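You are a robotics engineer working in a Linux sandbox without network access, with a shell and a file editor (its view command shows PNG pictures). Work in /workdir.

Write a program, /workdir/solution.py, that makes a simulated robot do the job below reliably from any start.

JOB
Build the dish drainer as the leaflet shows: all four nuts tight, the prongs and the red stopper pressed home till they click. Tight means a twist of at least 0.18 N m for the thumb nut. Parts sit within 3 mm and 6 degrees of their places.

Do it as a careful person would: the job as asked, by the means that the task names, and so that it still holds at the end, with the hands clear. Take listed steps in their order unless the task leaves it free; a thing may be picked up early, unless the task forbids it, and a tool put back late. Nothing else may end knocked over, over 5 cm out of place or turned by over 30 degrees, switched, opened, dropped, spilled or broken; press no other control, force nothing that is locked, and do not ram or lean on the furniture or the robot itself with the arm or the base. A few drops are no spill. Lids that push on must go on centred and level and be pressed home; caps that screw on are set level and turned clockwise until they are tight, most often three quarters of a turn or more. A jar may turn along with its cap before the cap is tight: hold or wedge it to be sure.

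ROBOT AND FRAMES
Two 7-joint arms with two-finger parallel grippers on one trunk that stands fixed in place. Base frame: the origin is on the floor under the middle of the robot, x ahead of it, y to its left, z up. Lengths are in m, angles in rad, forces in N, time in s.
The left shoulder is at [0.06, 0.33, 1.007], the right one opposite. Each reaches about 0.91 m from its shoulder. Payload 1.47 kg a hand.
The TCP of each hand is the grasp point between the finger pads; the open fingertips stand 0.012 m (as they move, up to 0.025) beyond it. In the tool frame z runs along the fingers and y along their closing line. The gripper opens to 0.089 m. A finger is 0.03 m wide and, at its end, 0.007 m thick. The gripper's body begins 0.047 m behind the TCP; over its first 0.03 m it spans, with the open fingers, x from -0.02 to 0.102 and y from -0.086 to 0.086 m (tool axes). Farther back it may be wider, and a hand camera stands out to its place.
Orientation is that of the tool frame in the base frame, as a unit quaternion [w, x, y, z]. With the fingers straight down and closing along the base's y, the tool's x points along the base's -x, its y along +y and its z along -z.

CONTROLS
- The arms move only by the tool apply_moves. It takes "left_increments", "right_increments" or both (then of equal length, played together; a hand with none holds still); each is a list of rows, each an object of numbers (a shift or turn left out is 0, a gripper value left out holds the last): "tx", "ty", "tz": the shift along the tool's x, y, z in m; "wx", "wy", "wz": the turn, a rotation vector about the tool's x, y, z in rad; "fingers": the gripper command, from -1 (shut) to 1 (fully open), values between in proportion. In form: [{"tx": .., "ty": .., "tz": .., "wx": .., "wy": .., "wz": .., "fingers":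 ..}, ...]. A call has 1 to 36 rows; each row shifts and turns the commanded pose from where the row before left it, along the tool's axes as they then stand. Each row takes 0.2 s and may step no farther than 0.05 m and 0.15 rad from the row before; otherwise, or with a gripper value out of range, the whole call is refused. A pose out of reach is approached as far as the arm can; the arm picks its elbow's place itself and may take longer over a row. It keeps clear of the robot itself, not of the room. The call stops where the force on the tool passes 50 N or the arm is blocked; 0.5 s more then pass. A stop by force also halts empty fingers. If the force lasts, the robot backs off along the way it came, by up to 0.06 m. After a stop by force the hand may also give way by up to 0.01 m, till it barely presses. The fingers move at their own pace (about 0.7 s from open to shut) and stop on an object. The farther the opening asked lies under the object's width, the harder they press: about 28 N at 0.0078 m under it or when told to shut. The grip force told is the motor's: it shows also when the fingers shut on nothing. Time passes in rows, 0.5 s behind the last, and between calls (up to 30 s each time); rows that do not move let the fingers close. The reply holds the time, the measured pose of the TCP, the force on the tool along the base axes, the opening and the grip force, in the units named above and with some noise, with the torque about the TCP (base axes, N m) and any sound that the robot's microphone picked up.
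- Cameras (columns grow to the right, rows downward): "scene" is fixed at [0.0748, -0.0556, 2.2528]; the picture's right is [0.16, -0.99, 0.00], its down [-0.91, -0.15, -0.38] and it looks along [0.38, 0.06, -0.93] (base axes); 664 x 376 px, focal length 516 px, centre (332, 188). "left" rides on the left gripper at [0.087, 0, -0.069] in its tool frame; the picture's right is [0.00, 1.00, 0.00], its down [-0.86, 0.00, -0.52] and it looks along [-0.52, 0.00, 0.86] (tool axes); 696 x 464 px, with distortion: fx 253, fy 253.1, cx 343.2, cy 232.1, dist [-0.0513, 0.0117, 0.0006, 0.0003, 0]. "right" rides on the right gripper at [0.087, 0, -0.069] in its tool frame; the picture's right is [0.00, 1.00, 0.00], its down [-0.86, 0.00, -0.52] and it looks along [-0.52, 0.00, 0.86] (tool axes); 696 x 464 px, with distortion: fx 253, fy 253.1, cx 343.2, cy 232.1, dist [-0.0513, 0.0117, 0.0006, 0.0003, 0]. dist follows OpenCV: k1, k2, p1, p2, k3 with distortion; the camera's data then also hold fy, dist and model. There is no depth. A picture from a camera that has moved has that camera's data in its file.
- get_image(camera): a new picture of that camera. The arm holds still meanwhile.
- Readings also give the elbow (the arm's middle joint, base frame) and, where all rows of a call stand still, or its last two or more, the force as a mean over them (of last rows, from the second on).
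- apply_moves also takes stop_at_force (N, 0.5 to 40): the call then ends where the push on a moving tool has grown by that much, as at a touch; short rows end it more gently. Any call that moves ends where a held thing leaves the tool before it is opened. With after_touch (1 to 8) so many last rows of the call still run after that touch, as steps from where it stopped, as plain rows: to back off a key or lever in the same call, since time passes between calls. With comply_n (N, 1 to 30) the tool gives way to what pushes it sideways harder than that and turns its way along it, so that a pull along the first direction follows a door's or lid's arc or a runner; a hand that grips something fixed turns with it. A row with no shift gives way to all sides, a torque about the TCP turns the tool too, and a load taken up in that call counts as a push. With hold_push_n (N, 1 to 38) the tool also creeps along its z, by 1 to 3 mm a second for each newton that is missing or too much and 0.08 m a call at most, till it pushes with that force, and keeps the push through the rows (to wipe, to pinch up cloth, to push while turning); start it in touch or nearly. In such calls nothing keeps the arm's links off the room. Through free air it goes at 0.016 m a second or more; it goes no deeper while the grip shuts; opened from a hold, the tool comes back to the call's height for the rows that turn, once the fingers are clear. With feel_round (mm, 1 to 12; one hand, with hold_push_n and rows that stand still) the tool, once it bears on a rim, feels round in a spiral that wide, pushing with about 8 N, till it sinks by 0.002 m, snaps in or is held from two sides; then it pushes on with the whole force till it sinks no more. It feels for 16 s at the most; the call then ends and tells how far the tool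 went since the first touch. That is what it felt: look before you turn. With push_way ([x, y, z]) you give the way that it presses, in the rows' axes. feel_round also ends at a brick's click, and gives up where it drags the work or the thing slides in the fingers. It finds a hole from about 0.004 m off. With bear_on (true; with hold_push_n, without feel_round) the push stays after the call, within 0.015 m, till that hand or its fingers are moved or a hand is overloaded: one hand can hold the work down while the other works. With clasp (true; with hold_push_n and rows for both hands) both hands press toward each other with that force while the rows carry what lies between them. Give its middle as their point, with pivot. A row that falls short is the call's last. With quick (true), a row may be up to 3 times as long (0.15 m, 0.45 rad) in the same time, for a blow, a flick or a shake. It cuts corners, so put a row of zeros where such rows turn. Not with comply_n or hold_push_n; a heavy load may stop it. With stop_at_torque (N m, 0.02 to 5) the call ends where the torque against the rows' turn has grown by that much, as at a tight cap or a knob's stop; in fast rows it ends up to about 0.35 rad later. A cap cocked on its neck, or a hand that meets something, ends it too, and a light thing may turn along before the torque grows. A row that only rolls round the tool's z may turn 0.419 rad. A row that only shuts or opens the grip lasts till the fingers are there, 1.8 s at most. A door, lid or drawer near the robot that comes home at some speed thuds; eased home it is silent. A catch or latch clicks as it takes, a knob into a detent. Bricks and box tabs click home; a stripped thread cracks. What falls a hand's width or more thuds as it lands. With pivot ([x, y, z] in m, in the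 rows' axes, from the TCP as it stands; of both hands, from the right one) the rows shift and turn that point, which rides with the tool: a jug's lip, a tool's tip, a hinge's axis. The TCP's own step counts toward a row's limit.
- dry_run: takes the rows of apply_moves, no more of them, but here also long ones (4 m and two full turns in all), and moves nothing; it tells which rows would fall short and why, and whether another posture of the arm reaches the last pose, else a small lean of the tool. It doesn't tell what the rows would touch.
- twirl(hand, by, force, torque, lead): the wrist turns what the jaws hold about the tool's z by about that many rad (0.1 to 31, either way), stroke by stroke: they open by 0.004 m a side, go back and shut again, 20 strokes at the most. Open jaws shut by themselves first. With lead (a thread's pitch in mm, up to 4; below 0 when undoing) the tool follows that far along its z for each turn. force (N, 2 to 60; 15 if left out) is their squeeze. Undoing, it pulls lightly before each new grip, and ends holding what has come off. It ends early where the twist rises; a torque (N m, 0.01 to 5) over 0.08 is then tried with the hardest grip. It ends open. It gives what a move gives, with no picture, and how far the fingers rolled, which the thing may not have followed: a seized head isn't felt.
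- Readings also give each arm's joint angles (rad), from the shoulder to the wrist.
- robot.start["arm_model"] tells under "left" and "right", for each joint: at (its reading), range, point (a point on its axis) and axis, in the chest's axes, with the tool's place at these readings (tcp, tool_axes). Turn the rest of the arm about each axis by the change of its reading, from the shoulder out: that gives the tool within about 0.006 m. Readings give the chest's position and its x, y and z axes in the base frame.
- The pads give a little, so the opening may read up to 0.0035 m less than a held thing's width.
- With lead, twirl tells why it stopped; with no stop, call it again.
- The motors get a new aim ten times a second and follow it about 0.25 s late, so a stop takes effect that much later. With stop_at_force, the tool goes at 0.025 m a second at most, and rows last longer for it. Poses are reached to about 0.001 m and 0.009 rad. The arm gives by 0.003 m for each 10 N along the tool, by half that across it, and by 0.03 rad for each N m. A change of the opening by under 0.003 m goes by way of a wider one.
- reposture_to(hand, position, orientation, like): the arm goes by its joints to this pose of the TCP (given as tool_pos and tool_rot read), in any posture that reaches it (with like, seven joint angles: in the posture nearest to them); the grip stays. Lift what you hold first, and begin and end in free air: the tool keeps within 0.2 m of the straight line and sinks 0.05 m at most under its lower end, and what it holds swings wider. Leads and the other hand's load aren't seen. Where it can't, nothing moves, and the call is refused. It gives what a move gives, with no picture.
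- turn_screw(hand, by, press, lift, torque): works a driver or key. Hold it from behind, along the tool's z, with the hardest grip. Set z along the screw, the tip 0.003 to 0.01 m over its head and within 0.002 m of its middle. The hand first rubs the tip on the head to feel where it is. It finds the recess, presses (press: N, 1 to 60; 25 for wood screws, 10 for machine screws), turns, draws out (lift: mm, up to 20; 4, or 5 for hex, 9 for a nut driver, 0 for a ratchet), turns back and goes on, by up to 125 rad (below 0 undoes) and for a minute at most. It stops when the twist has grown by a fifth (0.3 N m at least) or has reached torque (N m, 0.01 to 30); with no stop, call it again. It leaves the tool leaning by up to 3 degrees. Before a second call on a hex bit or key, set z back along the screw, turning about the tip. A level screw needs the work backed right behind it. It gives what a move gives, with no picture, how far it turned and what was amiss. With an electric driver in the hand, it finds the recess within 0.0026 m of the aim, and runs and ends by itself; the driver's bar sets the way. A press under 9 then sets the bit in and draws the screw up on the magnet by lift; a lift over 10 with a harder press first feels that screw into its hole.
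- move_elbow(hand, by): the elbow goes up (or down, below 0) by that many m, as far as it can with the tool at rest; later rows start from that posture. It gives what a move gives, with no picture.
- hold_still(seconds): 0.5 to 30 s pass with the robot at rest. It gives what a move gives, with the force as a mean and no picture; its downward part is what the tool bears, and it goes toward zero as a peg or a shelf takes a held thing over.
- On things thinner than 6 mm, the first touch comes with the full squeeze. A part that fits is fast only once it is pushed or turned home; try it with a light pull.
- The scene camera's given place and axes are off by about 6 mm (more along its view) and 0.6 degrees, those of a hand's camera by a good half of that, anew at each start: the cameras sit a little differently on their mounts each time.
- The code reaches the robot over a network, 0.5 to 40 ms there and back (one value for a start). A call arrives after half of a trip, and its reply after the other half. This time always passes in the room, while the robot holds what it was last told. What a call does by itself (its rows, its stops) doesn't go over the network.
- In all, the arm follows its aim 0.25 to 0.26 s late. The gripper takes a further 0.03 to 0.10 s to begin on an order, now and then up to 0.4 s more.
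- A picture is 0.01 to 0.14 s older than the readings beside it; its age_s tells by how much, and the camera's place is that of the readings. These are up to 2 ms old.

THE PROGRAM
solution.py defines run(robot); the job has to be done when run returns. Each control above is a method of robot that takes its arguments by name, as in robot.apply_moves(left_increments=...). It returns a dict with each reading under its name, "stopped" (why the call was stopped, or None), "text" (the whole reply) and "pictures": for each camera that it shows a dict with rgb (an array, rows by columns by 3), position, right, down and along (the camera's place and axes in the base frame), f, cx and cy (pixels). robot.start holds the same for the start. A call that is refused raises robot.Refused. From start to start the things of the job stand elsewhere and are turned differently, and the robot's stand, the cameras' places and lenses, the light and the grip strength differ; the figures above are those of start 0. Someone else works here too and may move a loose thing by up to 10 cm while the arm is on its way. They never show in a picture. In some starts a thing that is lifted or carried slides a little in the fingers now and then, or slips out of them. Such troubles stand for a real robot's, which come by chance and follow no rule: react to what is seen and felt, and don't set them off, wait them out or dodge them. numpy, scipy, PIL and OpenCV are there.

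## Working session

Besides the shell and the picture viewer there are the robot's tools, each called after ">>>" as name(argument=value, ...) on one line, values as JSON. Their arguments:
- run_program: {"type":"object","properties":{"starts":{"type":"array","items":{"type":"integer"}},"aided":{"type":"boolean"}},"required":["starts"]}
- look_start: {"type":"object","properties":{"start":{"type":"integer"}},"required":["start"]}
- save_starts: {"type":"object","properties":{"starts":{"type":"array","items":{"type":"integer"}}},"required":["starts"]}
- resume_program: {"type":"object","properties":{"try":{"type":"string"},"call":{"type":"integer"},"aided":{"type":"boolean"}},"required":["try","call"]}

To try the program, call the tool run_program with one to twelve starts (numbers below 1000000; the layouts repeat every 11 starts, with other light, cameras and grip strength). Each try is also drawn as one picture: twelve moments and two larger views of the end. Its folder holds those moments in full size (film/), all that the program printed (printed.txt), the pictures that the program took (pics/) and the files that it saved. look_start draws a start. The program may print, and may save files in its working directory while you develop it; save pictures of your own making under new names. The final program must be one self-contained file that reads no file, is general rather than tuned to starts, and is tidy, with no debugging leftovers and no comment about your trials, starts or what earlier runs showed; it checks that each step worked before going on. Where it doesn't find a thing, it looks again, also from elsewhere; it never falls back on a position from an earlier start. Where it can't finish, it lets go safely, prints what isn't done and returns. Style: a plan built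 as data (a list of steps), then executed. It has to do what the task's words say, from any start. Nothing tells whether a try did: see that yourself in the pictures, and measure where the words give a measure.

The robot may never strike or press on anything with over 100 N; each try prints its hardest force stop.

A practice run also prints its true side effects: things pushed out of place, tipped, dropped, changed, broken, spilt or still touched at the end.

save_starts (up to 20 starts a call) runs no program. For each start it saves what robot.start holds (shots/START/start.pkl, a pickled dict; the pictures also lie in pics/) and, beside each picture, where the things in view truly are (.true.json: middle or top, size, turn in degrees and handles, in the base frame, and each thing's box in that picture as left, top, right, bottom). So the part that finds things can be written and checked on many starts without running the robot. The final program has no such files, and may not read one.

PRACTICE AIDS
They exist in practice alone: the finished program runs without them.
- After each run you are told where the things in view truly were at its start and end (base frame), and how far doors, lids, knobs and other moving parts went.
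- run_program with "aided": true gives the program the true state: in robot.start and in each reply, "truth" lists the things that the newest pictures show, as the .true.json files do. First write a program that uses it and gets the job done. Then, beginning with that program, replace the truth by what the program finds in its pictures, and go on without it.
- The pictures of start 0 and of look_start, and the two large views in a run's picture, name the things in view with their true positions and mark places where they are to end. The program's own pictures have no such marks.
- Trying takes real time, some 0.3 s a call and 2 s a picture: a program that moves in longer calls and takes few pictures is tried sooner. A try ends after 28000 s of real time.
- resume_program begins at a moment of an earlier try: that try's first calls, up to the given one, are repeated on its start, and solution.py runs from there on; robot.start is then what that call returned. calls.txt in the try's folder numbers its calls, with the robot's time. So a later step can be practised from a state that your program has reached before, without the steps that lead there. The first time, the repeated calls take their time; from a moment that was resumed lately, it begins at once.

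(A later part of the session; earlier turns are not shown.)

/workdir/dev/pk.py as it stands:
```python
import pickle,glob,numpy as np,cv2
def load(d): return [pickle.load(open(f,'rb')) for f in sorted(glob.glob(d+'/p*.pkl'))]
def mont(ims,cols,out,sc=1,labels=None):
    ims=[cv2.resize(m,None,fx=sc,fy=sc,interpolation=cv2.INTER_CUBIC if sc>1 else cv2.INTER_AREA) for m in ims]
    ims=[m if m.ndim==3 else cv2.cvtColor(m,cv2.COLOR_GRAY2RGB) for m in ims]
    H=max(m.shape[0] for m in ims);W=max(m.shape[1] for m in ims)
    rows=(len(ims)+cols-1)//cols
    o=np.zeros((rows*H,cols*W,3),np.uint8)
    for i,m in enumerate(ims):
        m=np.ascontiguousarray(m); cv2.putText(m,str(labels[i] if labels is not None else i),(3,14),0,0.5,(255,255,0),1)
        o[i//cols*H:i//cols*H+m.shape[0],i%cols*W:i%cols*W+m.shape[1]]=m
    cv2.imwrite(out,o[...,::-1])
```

```bash
cd /workdir && ls . src dev runs && cat src/a_geom.py src/b_view.py
```

```text
.:
dev
pics
runs
shots
solution.py
src
start0
tmp

dev:
arm0.py
cal.pkl
cal0.py
e1.py
e2.py
e3.py
e4.py
e5.py
e6.py
keys.py
lib0.py
meas.py
meas2.py
mont.py
pk.py

runs:
002_start1
003_start0
004_start0
005_start18
005_start29
005_start7
006_start18
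006_start29
006_start7
007_start18
007_start29
007_start7
008_start29
008_start40
008_start7

src:
a_geom.py
b_view.py
"""Builds the dish drainer in the leaflet's order: rails, nuts, hoops, stopper, cups, prongs."""
import cv2
import numpy as np
from scipy.ndimage import map_coordinates
from scipy.optimize import least_squares
from scipy.spatial.transform import Rotation

# ---------------------------------------------------------------------------- geometry
# A pose is a 4 x 4 matrix. Lengths are in m and angles in rad.

MM = 0.001
UP = np.array([0.0, 0.0, 1.0])


def pose(position=(0, 0, 0), rotvec=(0, 0, 0)):
    out = np.eye(4)
    out[:3, :3] = cv2.Rodrigues(np.array(rotvec, float))[0]
    out[:3, 3] = position
    return out


def shift(x=0.0, y=0.0, z=0.0):
    return pose((x, y, z))


def upright(position, yaw=0.0):
    return pose(position, (0, 0, yaw))


def spin(yaw):
    return pose(rotvec=(0, 0, yaw))


def inverse(frame):
    return np.linalg.inv(frame)


def apply(frame, points):
    return np.asarray(points, float) @ frame[:3, :3].T + frame[:3, 3]


def rotvec_of(frame):
    return Rotation.from_matrix(frame[:3, :3]).as_rotvec()


def yaw_of(frame):
    return np.arctan2(frame[1, 0], frame[0, 0])


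def tilt_of(frame):
    return np.arccos(np.clip(frame[2, 2], -1, 1))


def wrap(angle):
    return (angle + np.pi) % (2 * np.pi) - np.pi


def norm(vectors):
    return np.linalg.norm(vectors, axis=-1)


def unit(vectors):
    return vectors / np.maximum(norm(vectors), 1e-12)[..., None]


def circle(count):
    angles = np.linspace(0, 2 * np.pi, count, endpoint=False)
    return np.c_[np.cos(angles), np.sin(angles), np.zeros(count)]


def nudged(frame, step):
    """The pose shifted by step[:3] and turned about its own origin by step[3:], along the base axes."""
    out = pose(rotvec=step[3:6]) @ frame
    out[:3, 3] = frame[:3, 3] + step[:3]
    return out


def difference(goal, start):
    """The step that nudged() needs to take start to goal."""
    return np.r_[goal[:3, 3] - start[:3, 3], rotvec_of(goal @ inverse(start))]


def tool_pose(position, yaw, lean=0.0):
    """Fingers down with the camera on the side yaw; lean swings the fingertips toward that side."""
    return upright(position, yaw) @ pose(rotvec=(0, -lean, 0)) @ pose(rotvec=(np.pi, 0, 0))


# ---------------------------------------------------------------------------- pictures

CAMERA_IN_TOOL = np.array([[0, -0.8562, -0.5167, 0.0868],
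                           [1, 0, 0, 0],
                           [0, -0.5167, 0.8562, -0.0693],
                           [0, 0, 0, 1]])


class View:
    """A picture with its camera. mount is the camera's offset from its stated place, shared by all its views."""

    def __init__(self, picture, mount, opening=None):
        self.rgb = np.asarray(picture["rgb"]).astype(np.float32)
        self.height, self.width = self.rgb.shape[:2]
        axes = np.c_[picture["right"], picture["down"], picture["along"]]
        self.stated = pose(picture["position"], Rotation.from_matrix(axes).as_rotvec())
        self.lens = np.array([[picture["f"], 0, picture["cx"] - 0.5],
                              [0, picture.get("fy", picture["f"]), picture["cy"] - 0.5],
                              [0, 0, 1.0]])
        self.distortion = np.array(picture.get("dist", np.zeros(5)), float)
        self.mount, self.opening = mount, opening
        self._clear = None

    @property
    def frame(self):
        return self.stated @ pose(self.mount[:3], self.mount[3:])

    @property
    def eye(self):
        return self.frame[:3, 3]

    @property
    def tool(self):
        return self.stated @ inverse(CAMERA_IN_TOOL)

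    def project(self, points):
        local = apply(inverse(self.frame), points)
        depth = np.maximum(local[..., 2], 1e-3)
        x, y = local[..., 0] / depth, local[..., 1] / depth
        r2 = np.minimum(x * x + y * y, 5.0)
        k1, k2, p1, p2, k3 = self.distortion
        gain = 1 + r2 * (k1 + r2 * (k2 + r2 * k3)) + np.clip(2 * (p1 * y + p2 * x), -0.01, 0.01)
        return np.stack([(x * gain + p2 * r2) * self.lens[0, 0] + self.lens[0, 2],
                         (y * gain + p1 * r2) * self.lens[1, 1] + self.lens[1, 2]], -1)

    def bearings(self, pixels):
        """Unit rays in the camera's own axes."""
        flat = cv2.undistortPointsIter(np.asarray(pixels, float).reshape(-1, 1, 2), self.lens, self.distortion,
                                       None, None, (3, 20, 1e-6)).reshape(-1, 2)
        return unit(np.c_[flat, np.ones(len(flat))]).reshape(np.shape(pixels)[:-1] + (3,))

    def rays(self, pixels):
        return self.bearings(pixels) @ self.frame[:3, :3].T

    def at_height(self, pixels, z):
        rays = self.rays(pixels)
        return self.eye + rays * ((z - self.eye[2]) / np.minimum(rays[..., 2], -1e-3))[..., None]

    @property
    def clear(self):
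        if self._clear is None:
            self._clear = 1 - HAND
        return self._clear

    def shows(self, pixels):
        u, v = np.rint(np.clip(pixels, -9, 9999)).astype(int).T
        inside = (u >= 2) & (u < self.width - 2) & (v >= 2) & (v < self.height - 2)
        return (inside & (self.clear[v.clip(0, self.height - 1), u.clip(0, self.width - 1)] > 0)).T


def sample(image, pixels):
    return map_coordinates(image, [pixels[..., 1], pixels[..., 0]], order=1, mode="nearest")


def hull_outline(view, pieces, spacing=2.5):
    """Points on the outline of a union of convex point sets, and their outward directions in the picture."""
    hulls = []
    for piece in pieces:
        pixels = view.project(piece)
        order = cv2.convexHull(pixels.astype(np.float32), returnPoints=False)[:, 0]
        along = np.roll(pixels[order], -1, 0) - pixels[order]
        hulls.append((piece[order], pixels[order], norm(along), unit(along)[:, ::-1] * [1, -1]))
    points, outward = [], []
    for index, (corners, _, lengths, normals) in enumerate(hulls):
        ends = np.cumsum(lengths)
        stations = np.linspace(0, ends[-1], int(np.clip(ends[-1] / spacing, 1, 200)), endpoint=False)
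        side = np.searchsorted(ends, stations)
        rest = ((ends[side] - stations) / np.maximum(lengths[side], 1e-9))[:, None]
        spots = corners[side] * rest + np.roll(corners, -1, 0)[side] * (1 - rest)
        probes = view.project(spots) + 1.5 * normals[side]
        keep = np.ones(len(spots), bool)
        for other, (_, pixels, _, others) in enumerate(hulls):
            if other != index:
                keep &= (probes @ others.T - (pixels * others).sum(1)).max(1) > 0
        points.append(spots[keep])
        outward.append(normals[side][keep])
    return np.vstack(points), np.vstack(outward)


def edge_outline(view, points, tangents, normals):
    """The same for given edges, each with its direction and its outward side in space."""
    pixels = view.project(points)
    across = unit(view.project(points + 1e-4 * tangents) - pixels)[:, ::-1] * [1, -1]
    side = np.sign(((view.project(points + 1e-4 * normals) - pixels) * across).sum(1))
    return points, across * side[:, None]


def find_edges(view, image, points, outward, reach):
    """For each outline point: how far out (px) the image falls most steeply, how steeply, and whether it shows."""
    offsets = np.arange(-reach - 1.5, reach + 1.6, 0.5)
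    pixels = view.project(points)
    profile = sample(image, pixels[:, None] + offsets[:, None] * outward[:, None])
    fall = profile[:, :-4] - profile[:, 4:]
    offsets = offsets[2:-2]
    peak = (fall[:, 1:-1] >= fall[:, :-2]) & (fall[:, 1:-1] >= fall[:, 2:])
    best = 1 + np.argmax(fall[:, 1:-1] * peak * (1 - 0.5 * (offsets[1:-1] / reach) ** 2), 1)
    rows = np.arange(len(best))
    before, here, after = fall[rows, best - 1], fall[rows, best], fall[rows, best + 1]
    found = offsets[best] + 0.25 * np.clip((after - before) / np.maximum(2 * here - before - after, 1e-6), -1, 1)
    shown = view.shows(pixels + 2 * outward) & view.shows(pixels - 2 * outward)
    hidden = ~view.shows(pixels + found[:, None] * outward)
    return found, np.where(peak[rows, best - 1] & ~hidden, here, 0), shown
```

```bash
cd /workdir && cat dev/cal0.py dev/arm0.py
```

```text
import numpy as np,cv2,pickle,time
from pk import *
from scipy.spatial.transform import Rotation as Rot
from scipy.optimize import least_squares
def qR(q): return Rot.from_quat([q[1],q[2],q[3],q[0]]).as_matrix()
class View:
    def __init__(s,p,mount):
        s.p=p; s.rgb=p['rgb']; s.mount=mount
        s.R0=Rot.from_matrix(np.c_[p['right'],p['down'],p['along']]).as_matrix(); s.c0=np.array(p['position'])
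        s.K=np.array([[p['f'],0,p['cx']],[0,p.get('fy',p['f']),p['cy']],[0,0,1]]); s.D=np.array(p.get('dist',np.zeros(5)))
        s.K[:2,2]+=OFF
    def frame(s,m=None):
        m=s.mount if m is None else m
        return s.c0+s.R0@m[:3], s.R0@Rot.from_rotvec(m[3:6]).as_matrix()
    def proj(s,P):
        c,R=s.frame(); q=(np.asarray(P)-c)@R
        z=np.maximum(q[...,2],1e-3); x=q[...,0]/z;y=q[...,1]/z; r2=np.minimum(x*x+y*y,5)
        k1,k2,p1,p2,k3=s.D; g=1+r2*(k1+r2*(k2+r2*k3))
        m=s.mount
        u=(x*g+2*p1*x*y+p2*(r2+2*x*x))*s.K[0,0]*(1+m[6])+s.K[0,2]+m[7]; v=(y*g+p1*(r2+2*y*y)+2*p2*x*y)*s.K[1,1]*(1+m[6])+s.K[1,2]+m[8]
        return np.stack([u,v],-1)
    def rays(s,uv,m=None):
        m=s.mount if m is None else m
        K=s.K.copy();K[0,0]*=1+m[6];K[1,1]*=1+m[6];K[:2,2]+=m[7:9]
        D=s.D.copy()
        n=cv2.undistortPointsIter(np.asarray(uv,float).reshape(-1,1,2),K,D,None,None,(3,30,1e-7)).reshape(-1,2)
        c,R=s.frame(m); d=np.c_[n,np.ones(len(n))]@R.T
        return c,d/np.linalg.norm(d,axis=1)[:,None]
    def at(s,uv,z):
        c,d=s.rays(uv); return c+d*((z-c[2])/d[:,2])[:,None]
OFF=-0.5
HAND=np.zeros((464,696),np.uint8)
cv2.fillPoly(HAND,[np.array([[0,420],[110,345],[195,255],[270,255],[270,350],[250,380],[430,380],[410,350],[410,255],[485,255],[580,345],[696,420],[696,464],[0,464]])],1)
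def ortho(v,x0,y0,nx,ny,z,res=0.001,img=None):
    X,Y=np.meshgrid(x0+np.arange(nx)*res,y0+np.arange(ny)*res)
    P=np.stack([X,Y,np.full_like(X,z)],-1)
    uv=v.proj(P).astype(np.float32)
    im=cv2.remap(v.rgb if img is None else img,uv,None,cv2.INTER_LINEAR)
    ok=cv2.remap(1-HAND,uv,None,cv2.INTER_NEAREST)
    c,R=v.frame(); d=P-c
    ok&=(np.hypot(d[...,0],d[...,1])<1.3*-d[...,2])
    return im,ok
def tracks(vs,ctr,z=0.74,search=16,half=10,nf=200):
    x0,y0=ctr[0]-0.35,ctr[1]-0.45
    O=[]
    for v in vs:
        im,ok=ortho(v,x0,y0,700,900,z)
        g=np.log(cv2.cvtColor(im,cv2.COLOR_RGB2GRAY).astype(np.float32)+10)
        g=cv2.GaussianBlur(g,(0,0),1.0)-cv2.GaussianBlur(g,(0,0),5)
        O.append((g,cv2.erode(ok,np.ones((2*half+9,)*2,np.uint8),borderValue=0)))
    T=[];taken=np.ones((900,700),np.uint8); m=half+search
    taken[:m+1]=0;taken[-m-1:]=0;taken[:,:m+1]=0;taken[:,-m-1:]=0
    for i,(g,ok) in enumerate(O):
        pts=cv2.goodFeaturesToTrack(g,nf,0.001,10,mask=ok&taken,blockSize=11)
        if pts is None: continue
        for u,w in pts.reshape(-1,2).astype(int):
            cv2.circle(taken,(int(u),int(w)),8,0,-1)
            tp=g[w-half:w+half+1,u-half:u+half+1]; tr={i:(u,w)}
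            for j,(g2,ok2) in enumerate(O):
                if j==i or not ok2[w,u]: continue
                r=cv2.matchTemplate(g2[w-m:w+m+1,u-m:u+m+1],tp,cv2.TM_CCOEFF_NORMED)
                _,s,_,(a,b)=cv2.minMaxLoc(r)
                if s<0.8 or not(0<a<2*search and 0<b<2*search): continue
                n=r[b-1:b+2,a-1:a+2].astype(float)
                H=np.array([[n[1,0]-2*n[1,1]+n[1,2],(n[2,2]+n[0,0]-n[0,2]-n[2,0])/4],[0,n[0,1]-2*n[1,1]+n[2,1]]]);H[1,0]=H[0,1]
                if np.linalg.eigvalsh(H)[1]>-0.02: continue
                d=-np.linalg.solve(H,[(n[1,2]-n[1,0])/2,(n[2,1]-n[0,1])/2])
                tr[j]=(u+a-search+d[0],w+b-search+d[1])
            if len(tr)>=3: T.append(tr)
    UV=np.zeros((len(vs),len(T),2));W=np.zeros((len(vs),len(T)))
    for k,tr in enumerate(T):
        for j,(u,w) in tr.items(): UV[j,k]=(u,w);W[j,k]=1
    for j,v in enumerate(vs):
        UV[j]=v.proj(np.c_[x0+UV[j,:,0]*1e-3,y0+UV[j,:,1]*1e-3,np.full(len(T),z)]); UV[j][W[j]==0]=300
    return UV,W
def solve(vs,UV,W,m0,intr=False):
    sig=np.array([.004]*3+[.007]*3+([.02,5,5] if intr else [1e-6,1e-4,1e-4]))
    def tri(m):
        cd=[v.rays(uv,m) for v,uv in zip(vs,UV)]
        C=np.array([c for c,d in cd]);D=np.array([d for c,d in cd])
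        M=(np.eye(3)-D[...,None]*D[...,None,:])*W[...,None,None]
        P=np.linalg.solve(M.sum(0)+1e-9*np.eye(3),np.einsum('vnij,vj->ni',M,C)[...,None])[...,0]
        E=P-C[:,None]; E/=np.linalg.norm(E,axis=2)[...,None]
        return P,(E-D)*253
    def f(x):
        return np.r_[tri(x*sig)[1][W>0].ravel()/0.3,x]
    r=least_squares(f,m0/sig*(sig>1e-3),loss='cauchy',max_nfev=30)
    m=r.x*sig; P,E=tri(m)
    return m,P,np.linalg.norm(E,axis=2)
if __name__=='__main__':
  np.set_printoptions(precision=2,suppress=True,linewidth=200)
  out={}
  for st in (7,18,29):
    ps=load(f'../runs/005_start{st}')
    for h,sl,ctr in (('left',slice(0,16),(0.46,0.1)),('right',slice(16,29),(0.47,-0.26))):
        m=np.zeros(9); vs=[View(p,m) for p in ps[sl]]
        t=time.time()
        for it in range(2):
            UV,W=tracks(vs,ctr,search=(16,8)[it]); m[:],P,E=solve(vs,UV,W,m)
        print(st,h,m[:6]*1000,len(P),'med',np.median(E[W>0]),'z',np.percentile(P[:,2],[10,25,50])*1000,round(time.time()-t,1))
        0 and print('   per view',np.array([np.median(e[w>0]) for e,w in zip(E,W)]))
        out[st,h]=m.copy()
        m2,P,E=solve(vs,UV,W,m,True); print('   intr',m2[:7]*1000,m2[7:],np.median(E[W>0]),np.percentile(P[:,2],[10,25,50])*1000)
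  pickle.dump(out,open('cal.pkl','wb'))
import time
LOG=open('log.txt','w')
def log(*a): print(*a,file=LOG,flush=True)
np.set_printoptions(precision=2,suppress=True,linewidth=200)
class Arm:
    def __init__(s,robot,side):
        s.robot,s.side,s.reply=robot,side,robot.start; s.sh=np.array([0.06,0.33 if side=='left' else -0.33,1.007]); s.aim=s.tool; s.t0=time.time()
    def get(s,k): return s.reply[s.side+'_'+k]
    @property
    def tool(s):
        w,*v=s.get('tool_rot'); return pose(s.get('tool_pos'),Rotation.from_quat([*v,w]).as_rotvec())
    def note(s,tag):
        r=s.reply
        ex={k:v for k,v in r.items() if not k.startswith(('left_','right_','chest')) and k not in('text','time','truth','pictures','stopped') and 'allow' not in k and not k.startswith('stop')}
        log(tag,r['time'],round(time.time()-s.t0),s.tool[:3,3]*1000,'e',difference(s.tool,s.aim).round(4)*1000,'F',s.get('force'),s.get('wrist_torque'),'w',s.get('width'),s.get('finger_force'),(r['stopped'] or '')[:75],ex or '')
    def call(s,rows,tag='',**k):
        s.reply=s.robot.apply_moves(**{s.side+'_increments':rows},**k); s.note(tag)
        if s.reply['stopped'] or 'hold_push_n' in k or 'comply_n' in k or 'out of reach' in s.reply['text']: s.aim=s.tool
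    def coords(s,T):
        a,b,c=Rotation.from_matrix(T[:3,:3]*[1,-1,-1]).as_euler('ZYX'); d=T[:3,3]-s.sh; az=np.arctan2(d[1],d[0])
        return np.r_[T[:3,3],az+wrap(a-az),b,c]
    def path(s,goals,step=0.045):
        out=[];A=s.aim
        for B in goals:
            a,b=s.coords(A),s.coords(B); n=int(max(norm(b[:3]-a[:3])/step,np.abs(b[3:]-a[3:]).sum()/0.14))+1
            for t in np.arange(1,n+1)/n:
                x=a+(b-a)*t; T=pose(x[:3],Rotation.from_euler('ZYX',x[3:]).as_rotvec()); T[:3,1:3]*=-1; out.append(T)
            A=B
        return out
    def go(s,*goals,step=0.045,w=None,tag='go',still=1,**k):
        P=s.path(goals,step); P+=[P[-1]]*still
        for i in range(0,len(P),36):
            rows=[]
            for T in P[i:i+36]:
                D=inverse(s.aim)@T; s.aim=T; rows.append(dict(zip(('tx','ty','tz','wx','wy','wz'),np.r_[D[:3,3],rotvec_of(D)].round(7).tolist())))
            if w is not None: rows[0]['fingers']=w/0.04435-1
            s.call(rows,tag,**k)
            if s.reply['stopped']: break
    def grip(s,w): s.call([{'fingers':w/0.04435-1}],'grip')
    def fine(s,T,n=3):
        for i in range(n):
            e=difference(T,s.tool)
            if norm(e[:2])<0.0003 and norm(e[3:])<0.003: break
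            s.go(nudged(s.aim,e),tag='fine',still=0)
    def creep(s,T):
        s.go(shift(z=0.012)@T,tag='go')
        for h in (0.008,0.005,0.0025,0):
            e=difference(T,s.tool); e[2]+=h; e[:2]*=0.8*(h<0.007); e[3:]*=0.8*(h<0.007)
            s.go(nudged(s.aim,e),tag='go',still=0); log('creep',difference(s.tool,T)*1000)
    def dz(s,d,**k): s.go(shift(z=d)@s.aim,**k)
    def pic(s):
        p=s.robot.get_image(camera=s.side)['pictures'][s.side]; v=View(p,np.zeros(6)); log('  pic',difference(v.tool,s.tool)*1000)
BASE=upright([0.448,0.0627,0.74],np.radians(-88.66))
```

```bash
cd /workdir && cat dev/meas2.py dev/pk.py dev/mont.py; cat dev/e6.py; ls shots/0 shots/0/pics; cat shots/0/pics/*scene.true.json | head -c 2500
```

```text
import pickle,sys
from pk import *
from cal0 import HAND
exec(open('../src/a_geom.py').read());exec(open('../src/b_view.py').read())
np.set_printoptions(precision=2,suppress=True,linewidth=200)
cal=pickle.load(open('cal.pkl','rb'))
def views(st):
    ps=load(f'../runs/005_start{st}'); return [View(p,cal[st,'left' if i<16 else 'right'][:6]) for i,p in enumerate(ps)]
C=circle(36)
def lathe(c,*segs): return [np.vstack([C*r+[0,0,h]+c for h,r in s]) for s in segs]
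def gfit(vs,outl,w,x0,name,maxd=0.33):
    x=np.array(x0,float)
    vs=[v for v in vs if norm(v.eye-np.r_[x[:2]*MM,0.76])<maxd]
    for reach in (6,5,4,3,3,2,2,2):
        J=[];r=[]
        for v in vs:
            P,N=outl(v,x*MM); f,s,ok=find_edges(v,v.rgb@np.float32(w),P,N,reach); ok&=s>8
            if ok.sum()<10: continue
            uv=v.project(P)[ok];N=N[ok]; cols=[]
            for k in range(len(x)):
                y=x.copy();y[k]+=0.2; P2,N2=outl(v,y*MM); u2=v.project(P2)
                j=(norm(uv[:,None]-u2[None])+5*norm(N[:,None]-N2[None])).argmin(1); cols.append(np.clip(((u2[j]-uv)*unit(N+N2[j])).sum(1)/0.2,-4,4))
            J.append(np.array(cols).T);r.append(f[ok])
        J=np.vstack(J);r=np.concatenate(r);wt=1/(1+(r/(reach/4))**2)
        x+=np.linalg.solve(J.T@(J*wt[:,None])+0.3*np.eye(len(x)),J.T@(wt*r))
    print(name,x,len(r),np.median(abs(r)).round(2)); return x
def hoop(v,x):
    # x,y,yaw,lean,half,top,bend,r
    h,top,b,r=x[4:8]; a=np.linspace(0,np.pi/2,12)
    side=np.vstack([np.c_[np.full(15,h),np.linspace(0.018,top-b-0.002,15)],np.c_[h-b+b*np.cos(a),top-b+b*np.sin(a)],np.c_[np.linspace(h-b-0.002,0.001,12),np.full(12,top)]])
    L=np.vstack([side,side[::-1]*[-1,1]]);L=np.c_[L[:,0],0*L[:,0],L[:,1]]
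    P=apply(upright([x[0],x[1],0.747],x[2]*10)@pose(rotvec=(x[3]*10,0,0)),L);T=unit(np.gradient(P,axis=0));S=unit(np.cross(T,P-v.eye))
    return edge_outline(v,np.vstack([P+r*S,P-r*S]),np.vstack([T,T]),np.vstack([S,-S]))
if __name__=='__main__':
  for st in (7,29):
    vs=views(st)
    gfit(vs,lambda v,x:hull_outline(v,lathe([x[0],x[1],0.744],[(0,x[2]),(x[3],x[2])])),[-1,0,0],[363,413,13,16],'nut')
    gfit(vs,lambda v,x:hull_outline(v,lathe([x[0],x[1],0.744],[(0,x[2]),(x[3],x[2])],[(x[3],x[4]),(x[6]-x[5],x[5]),(x[6]-0.5*x[5],x[5]*.866),(x[6]-0.134*x[5],x[5]*.5),(x[6],0)])),[-1,0.5,0.3],[424,493,14,4,8,5,87],'prong',0.4)
    gfit(vs,lambda v,x:hull_outline(v,lathe([x[0],x[1],0.74],[(0,x[2]),(x[3],x[2])],[(x[3],x[4]),(x[5],x[4])])),[0.5,-1,0],[224,-235,8,8,11,18],'stopper')
    gfit(vs,lambda v,x:hull_outline(v,lathe([x[0],x[1],0.74],[(0,x[2]),(x[3],x[4])])),[-1,1,0],[529,-443,27,88,27],'green',0.4)
    gfit(vs,lambda v,x:hull_outline(v,lathe([x[0],x[1],0.744],[(0,x[2]),(x[3],x[4])])),[0.5,-1,0.5],[352,-269,27,88,27],'pink')
    for y in (-166,-205,-243,-281,-318,-356): gfit(vs,hoop,[-1,0,0],[470,y-3,0,-7,55,85,20,2.4],'hoop')
import pickle,glob,numpy as np,cv2
def load(d): return [pickle.load(open(f,'rb')) for f in sorted(glob.glob(d+'/p*.pkl'))]
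def mont(ims,cols,out,sc=1,labels=None):
    ims=[cv2.resize(m,None,fx=sc,fy=sc,interpolation=cv2.INTER_CUBIC if sc>1 else cv2.INTER_AREA) for m in ims]
    ims=[m if m.ndim==3 else cv2.cvtColor(m,cv2.COLOR_GRAY2RGB) for m in ims]
    H=max(m.shape[0] for m in ims);W=max(m.shape[1] for m in ims)
    rows=(len(ims)+cols-1)//cols
    o=np.zeros((rows*H,cols*W,3),np.uint8)
    for i,m in enumerate(ims):
        m=np.ascontiguousarray(m); cv2.putText(m,str(labels[i] if labels is not None else i),(3,14),0,0.5,(255,255,0),1)
        o[i//cols*H:i//cols*H+m.shape[0],i%cols*W:i%cols*W+m.shape[1]]=m
    cv2.imwrite(out,o[...,::-1])
import sys,cv2,numpy as np
# mont.py out cols scale file[:x0,y0,x1,y1] ...
out,cols,sc=sys.argv[1],int(sys.argv[2]),float(sys.argv[3])
ims=[]
for a in sys.argv[4:]:
    f,*c=a.split(':'); m=cv2.imread(f)
    if c:
        x0,y0,x1,y1=map(int,c[0].split(',')); m=m[y0:y1,x0:x1]
    m=cv2.resize(m,None,fx=sc,fy=sc,interpolation=cv2.INTER_CUBIC if sc>1 else cv2.INTER_AREA)
    cv2.putText(m,f.split('/')[-1][:-4],(3,14),0,0.5,(0,255,255),1)
    ims.append(m)
H=max(m.shape[0] for m in ims);W=max(m.shape[1] for m in ims)
rows=(len(ims)+cols-1)//cols
o=np.zeros((rows*H,cols*W,3),np.uint8)
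for i,m in enumerate(ims): o[i//cols*H:i//cols*H+m.shape[0],i%cols*W:i%cols*W+m.shape[1]]=m
cv2.imwrite(out,o)
def run(robot):
    L,R=Arm(robot,'left'),Arm(robot,'right')
    key=robot.start['pictures']['scene']['position'][0]
    try:
        {K7:expA,K29:expB}.get(round(float(key),3),expC)(robot,L,R)
    except Exception:
        import traceback; log(traceback.format_exc())
def pick(A,T,w,h=0.12,shut=0):
    A.go(shift(z=h)@T,w=w); A.creep(T); A.grip(shut); A.dz(h)
def pre(robot,L,R):
    R.go(tool_pose([0.35,-0.4,1.05],1.5))
    pick(L,tool_pose([0.3944,0.3004,0.744+0.028],0.001),0.045)
    T=BASE@tool_pose([-0.036,-0.028,0.049+0.028+0.002],0)
    L.go(shift(z=0.05)@T); L.creep(T)
    L.dz(-0.037,stop_at_force=5,step=0.003,tag='down')
    L.grip(0.045); L.dz(0.1)
    pick(L,tool_pose([0.3624,0.4134,0.744+0.032],-1.2),0.05,0.14)
    T=BASE@tool_pose([-0.146,-0.028,0.049+0.032+0.002],np.pi/2+2.0)
    L.go(shift(z=0.1)@T); L.creep(T)
    L.dz(-0.02,stop_at_force=4,step=0.002,tag='down')
    if L.tool[2,3]>0.817: L.call([{}]*3,'feel',hold_push_n=6,feel_round=4)
F=lambda w:w/0.04435-1

def nut(L):
    t=[t for t in L.reply['truth'] if t['name']=='thumb nut' and t['centre'][2]>0.77]
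    return [(a['yaw'],a['centre'][2]) for a in t],round(np.degrees(yaw_of(L.tool)),1)
def tq(robot,L,n=5):
    v=[]
    for i in range(n):
        L.reply=robot.hold_still(seconds=0.5); v.append(L.get('wrist_torque')[2])
    log('TQ',v,nut(L))
def run_down(robot,L,R,grip=0.0,lead=0.0007,tq0=0.1):
    pre(robot,L,R); L.pic(); log('TQ',nut(L))
    for i in range(12):
        L.call([{'wz':0.3808,'tz':lead*0.38/6.283}]*11,'turn',stop_at_torque=tq0); log('TQ',nut(L))
        if L.reply['stopped']: break
        L.call([{'fingers':F(0.036)}]+[{'wz':-0.3808}]*11+[{},{'fingers':F(grip)}],'back')
    tq(robot,L); log('TQ',list(L.reply))
def expA(robot,L,R):
    run_down(robot,L,R)
    for i in range(12): L.call([{'wz':0.03 if i<4 else 0.06}]*2,'tight'); tq(robot,L,4)
    L.grip(0.04); L.aim=L.tool; L.dz(0.05)
def expB(robot,L,R):
    run_down(robot,L,R,0.022)
    for t in (0.2,0.25,0.3,0.4,0.5):
        L.reply=robot.twirl(hand='left',by=0.6,force=15,torque=t,lead=0.7); L.note('twirl'); log('TQ',nut(L))
    L.grip(0.04); L.aim=L.tool; L.dz(0.05)
def expC(robot,L,R):
    run_down(robot,L,R,tq0=0.2)
    for t in (0.2,0.25,0.3,0.4,0.5):
        L.call([{'fingers':F(0.036)}]+[{'wz':-0.2618}]*2+[{},{'fingers':F(0)}],'back')
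        L.call([{'wz':0.03}]*20,'tight',stop_at_torque=t); tq(robot,L,3)
    L.grip(0.04); L.aim=L.tool; L.dz(0.05)
shots/0:
pics
start.pkl

shots/0/pics:
000_left.json
000_left.png
000_left.true.json
000_right.json
000_right.png
000_right.true.json
000_scene.json
000_scene.png
000_scene.true.json
{"time_s": 0.0, "things": [{"name": "drainer base", "centre": [0.584, -0.036, 0.764], "size": [0.34, 0.24, 0.049], "yaw": -177.0, "tilt": 0, "foot_top_z": [0.74, 0.789], "box": [303, 168, 391, 281]}, {"name": "beech rail", "centre": [0.595, 0.25, 0.752], "size": [0.25, 0.022, 0.016], "yaw": 0.0, "tilt": 0, "foot_top_z": [0.744, 0.76], "box": [251, 168, 269, 245]}, {"name": "beech rail", "centre": [0.595, 0.305, 0.752], "size": [0.25, 0.022, 0.016], "yaw": 0.0, "tilt": 0, "foot_top_z": [0.744, 0.76], "box": [227, 165, 252, 242]}, {"name": "plate hoop", "centre": [0.67, -0.217, 0.791], "size": [0.005, 0.117, 0.088], "yaw": -90.0, "tilt": 4, "foot_top_z": [0.747, 0.835], "box": [408, 180, 415, 222]}, {"name": "plate hoop", "centre": [0.67, -0.254, 0.791], "size": [0.005, 0.117, 0.088], "yaw": -90.0, "tilt": 4, "foot_top_z": [0.747, 0.835], "box": [421, 182, 427, 224]}, {"name": "plate hoop", "centre": [0.67, -0.292, 0.791], "size": [0.005, 0.117, 0.088], "yaw": -90.0, "tilt": 4, "foot_top_z": [0.747, 0.835], "box": [433, 184, 440, 226]}, {"name": "plate hoop", "centre": [0.67, -0.33, 0.791], "size": [0.005, 0.117, 0.088], "yaw": -90.0, "tilt": 4, "foot_top_z": [0.747, 0.835], "box": [445, 186, 452, 228]}, {"name": "plate hoop", "centre": [0.67, -0.368, 0.791], "size": [0.005, 0.117, 0.088], "yaw": -90.0, "tilt": 5, "foot_top_z": [0.747, 0.835], "box": [458, 188, 465, 229]}, {"name": "plate hoop", "centre": [0.67, -0.406, 0.791], "size": [0.005, 0.117, 0.088], "yaw": -90.0, "tilt":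 5, "foot_top_z": [0.747, 0.835], "box": [470, 189, 478, 231]}, {"name": "cutlery cup", "centre": [0.538, -0.287, 0.788], "size": [0.054, 0.054, 0.088], "yaw": -19.0, "tilt": 0, "foot_top_z": [0.744, 0.832], "box": [419, 232, 443, 258]}, {"name": "cutlery cup", "centre": [0.69, -0.469, 0.784], "size": [0.054, 0.054, 0.088], "yaw": 4.0, "tilt": 0, "foot_top_z": [0.74, 0.828], "box": [482, 194, 508, 220]}, {"name": "thumb nut", "centre": [0.575, 0.15, 0.748], "size": [0.027, 0.027, 0.016], "yaw": -174.0, "tilt": 0, "foot_top_z": [0.74, 0.756]}, {"name": "thumb nut", "centre": [0.884, 0.334, 0.748], "size": [0.027, 0.027, 0.016], "yaw": 58.0, "tilt": 0, "foot_top_z": [0.74, 0.756], "box": [247, 117, 255, 126]}, {"name": "thumb nut", "centre": [0.513, 0.131, 0.748], "size": [0.027, 0.027, 0.016], "yaw": -117.0, "tilt": 0, "foot_top_z": [0.74, 0.756]}, {"name": "thumb nut", "centre": [0.453, 0.158, 0.748], "size": [0.027, 0.027, 0.016], "yaw": 57.0, "tilt": 0, "foot_top_z": [0.74, 0.756],
```

```bash
cd /workdir && python dev/mont.py tmp/m.png 3 1.0 shots/{0,1,2,3,4,5,6,7,8,9,10,11}/pics/*scene.png && echo ok
```

```text
ok
```

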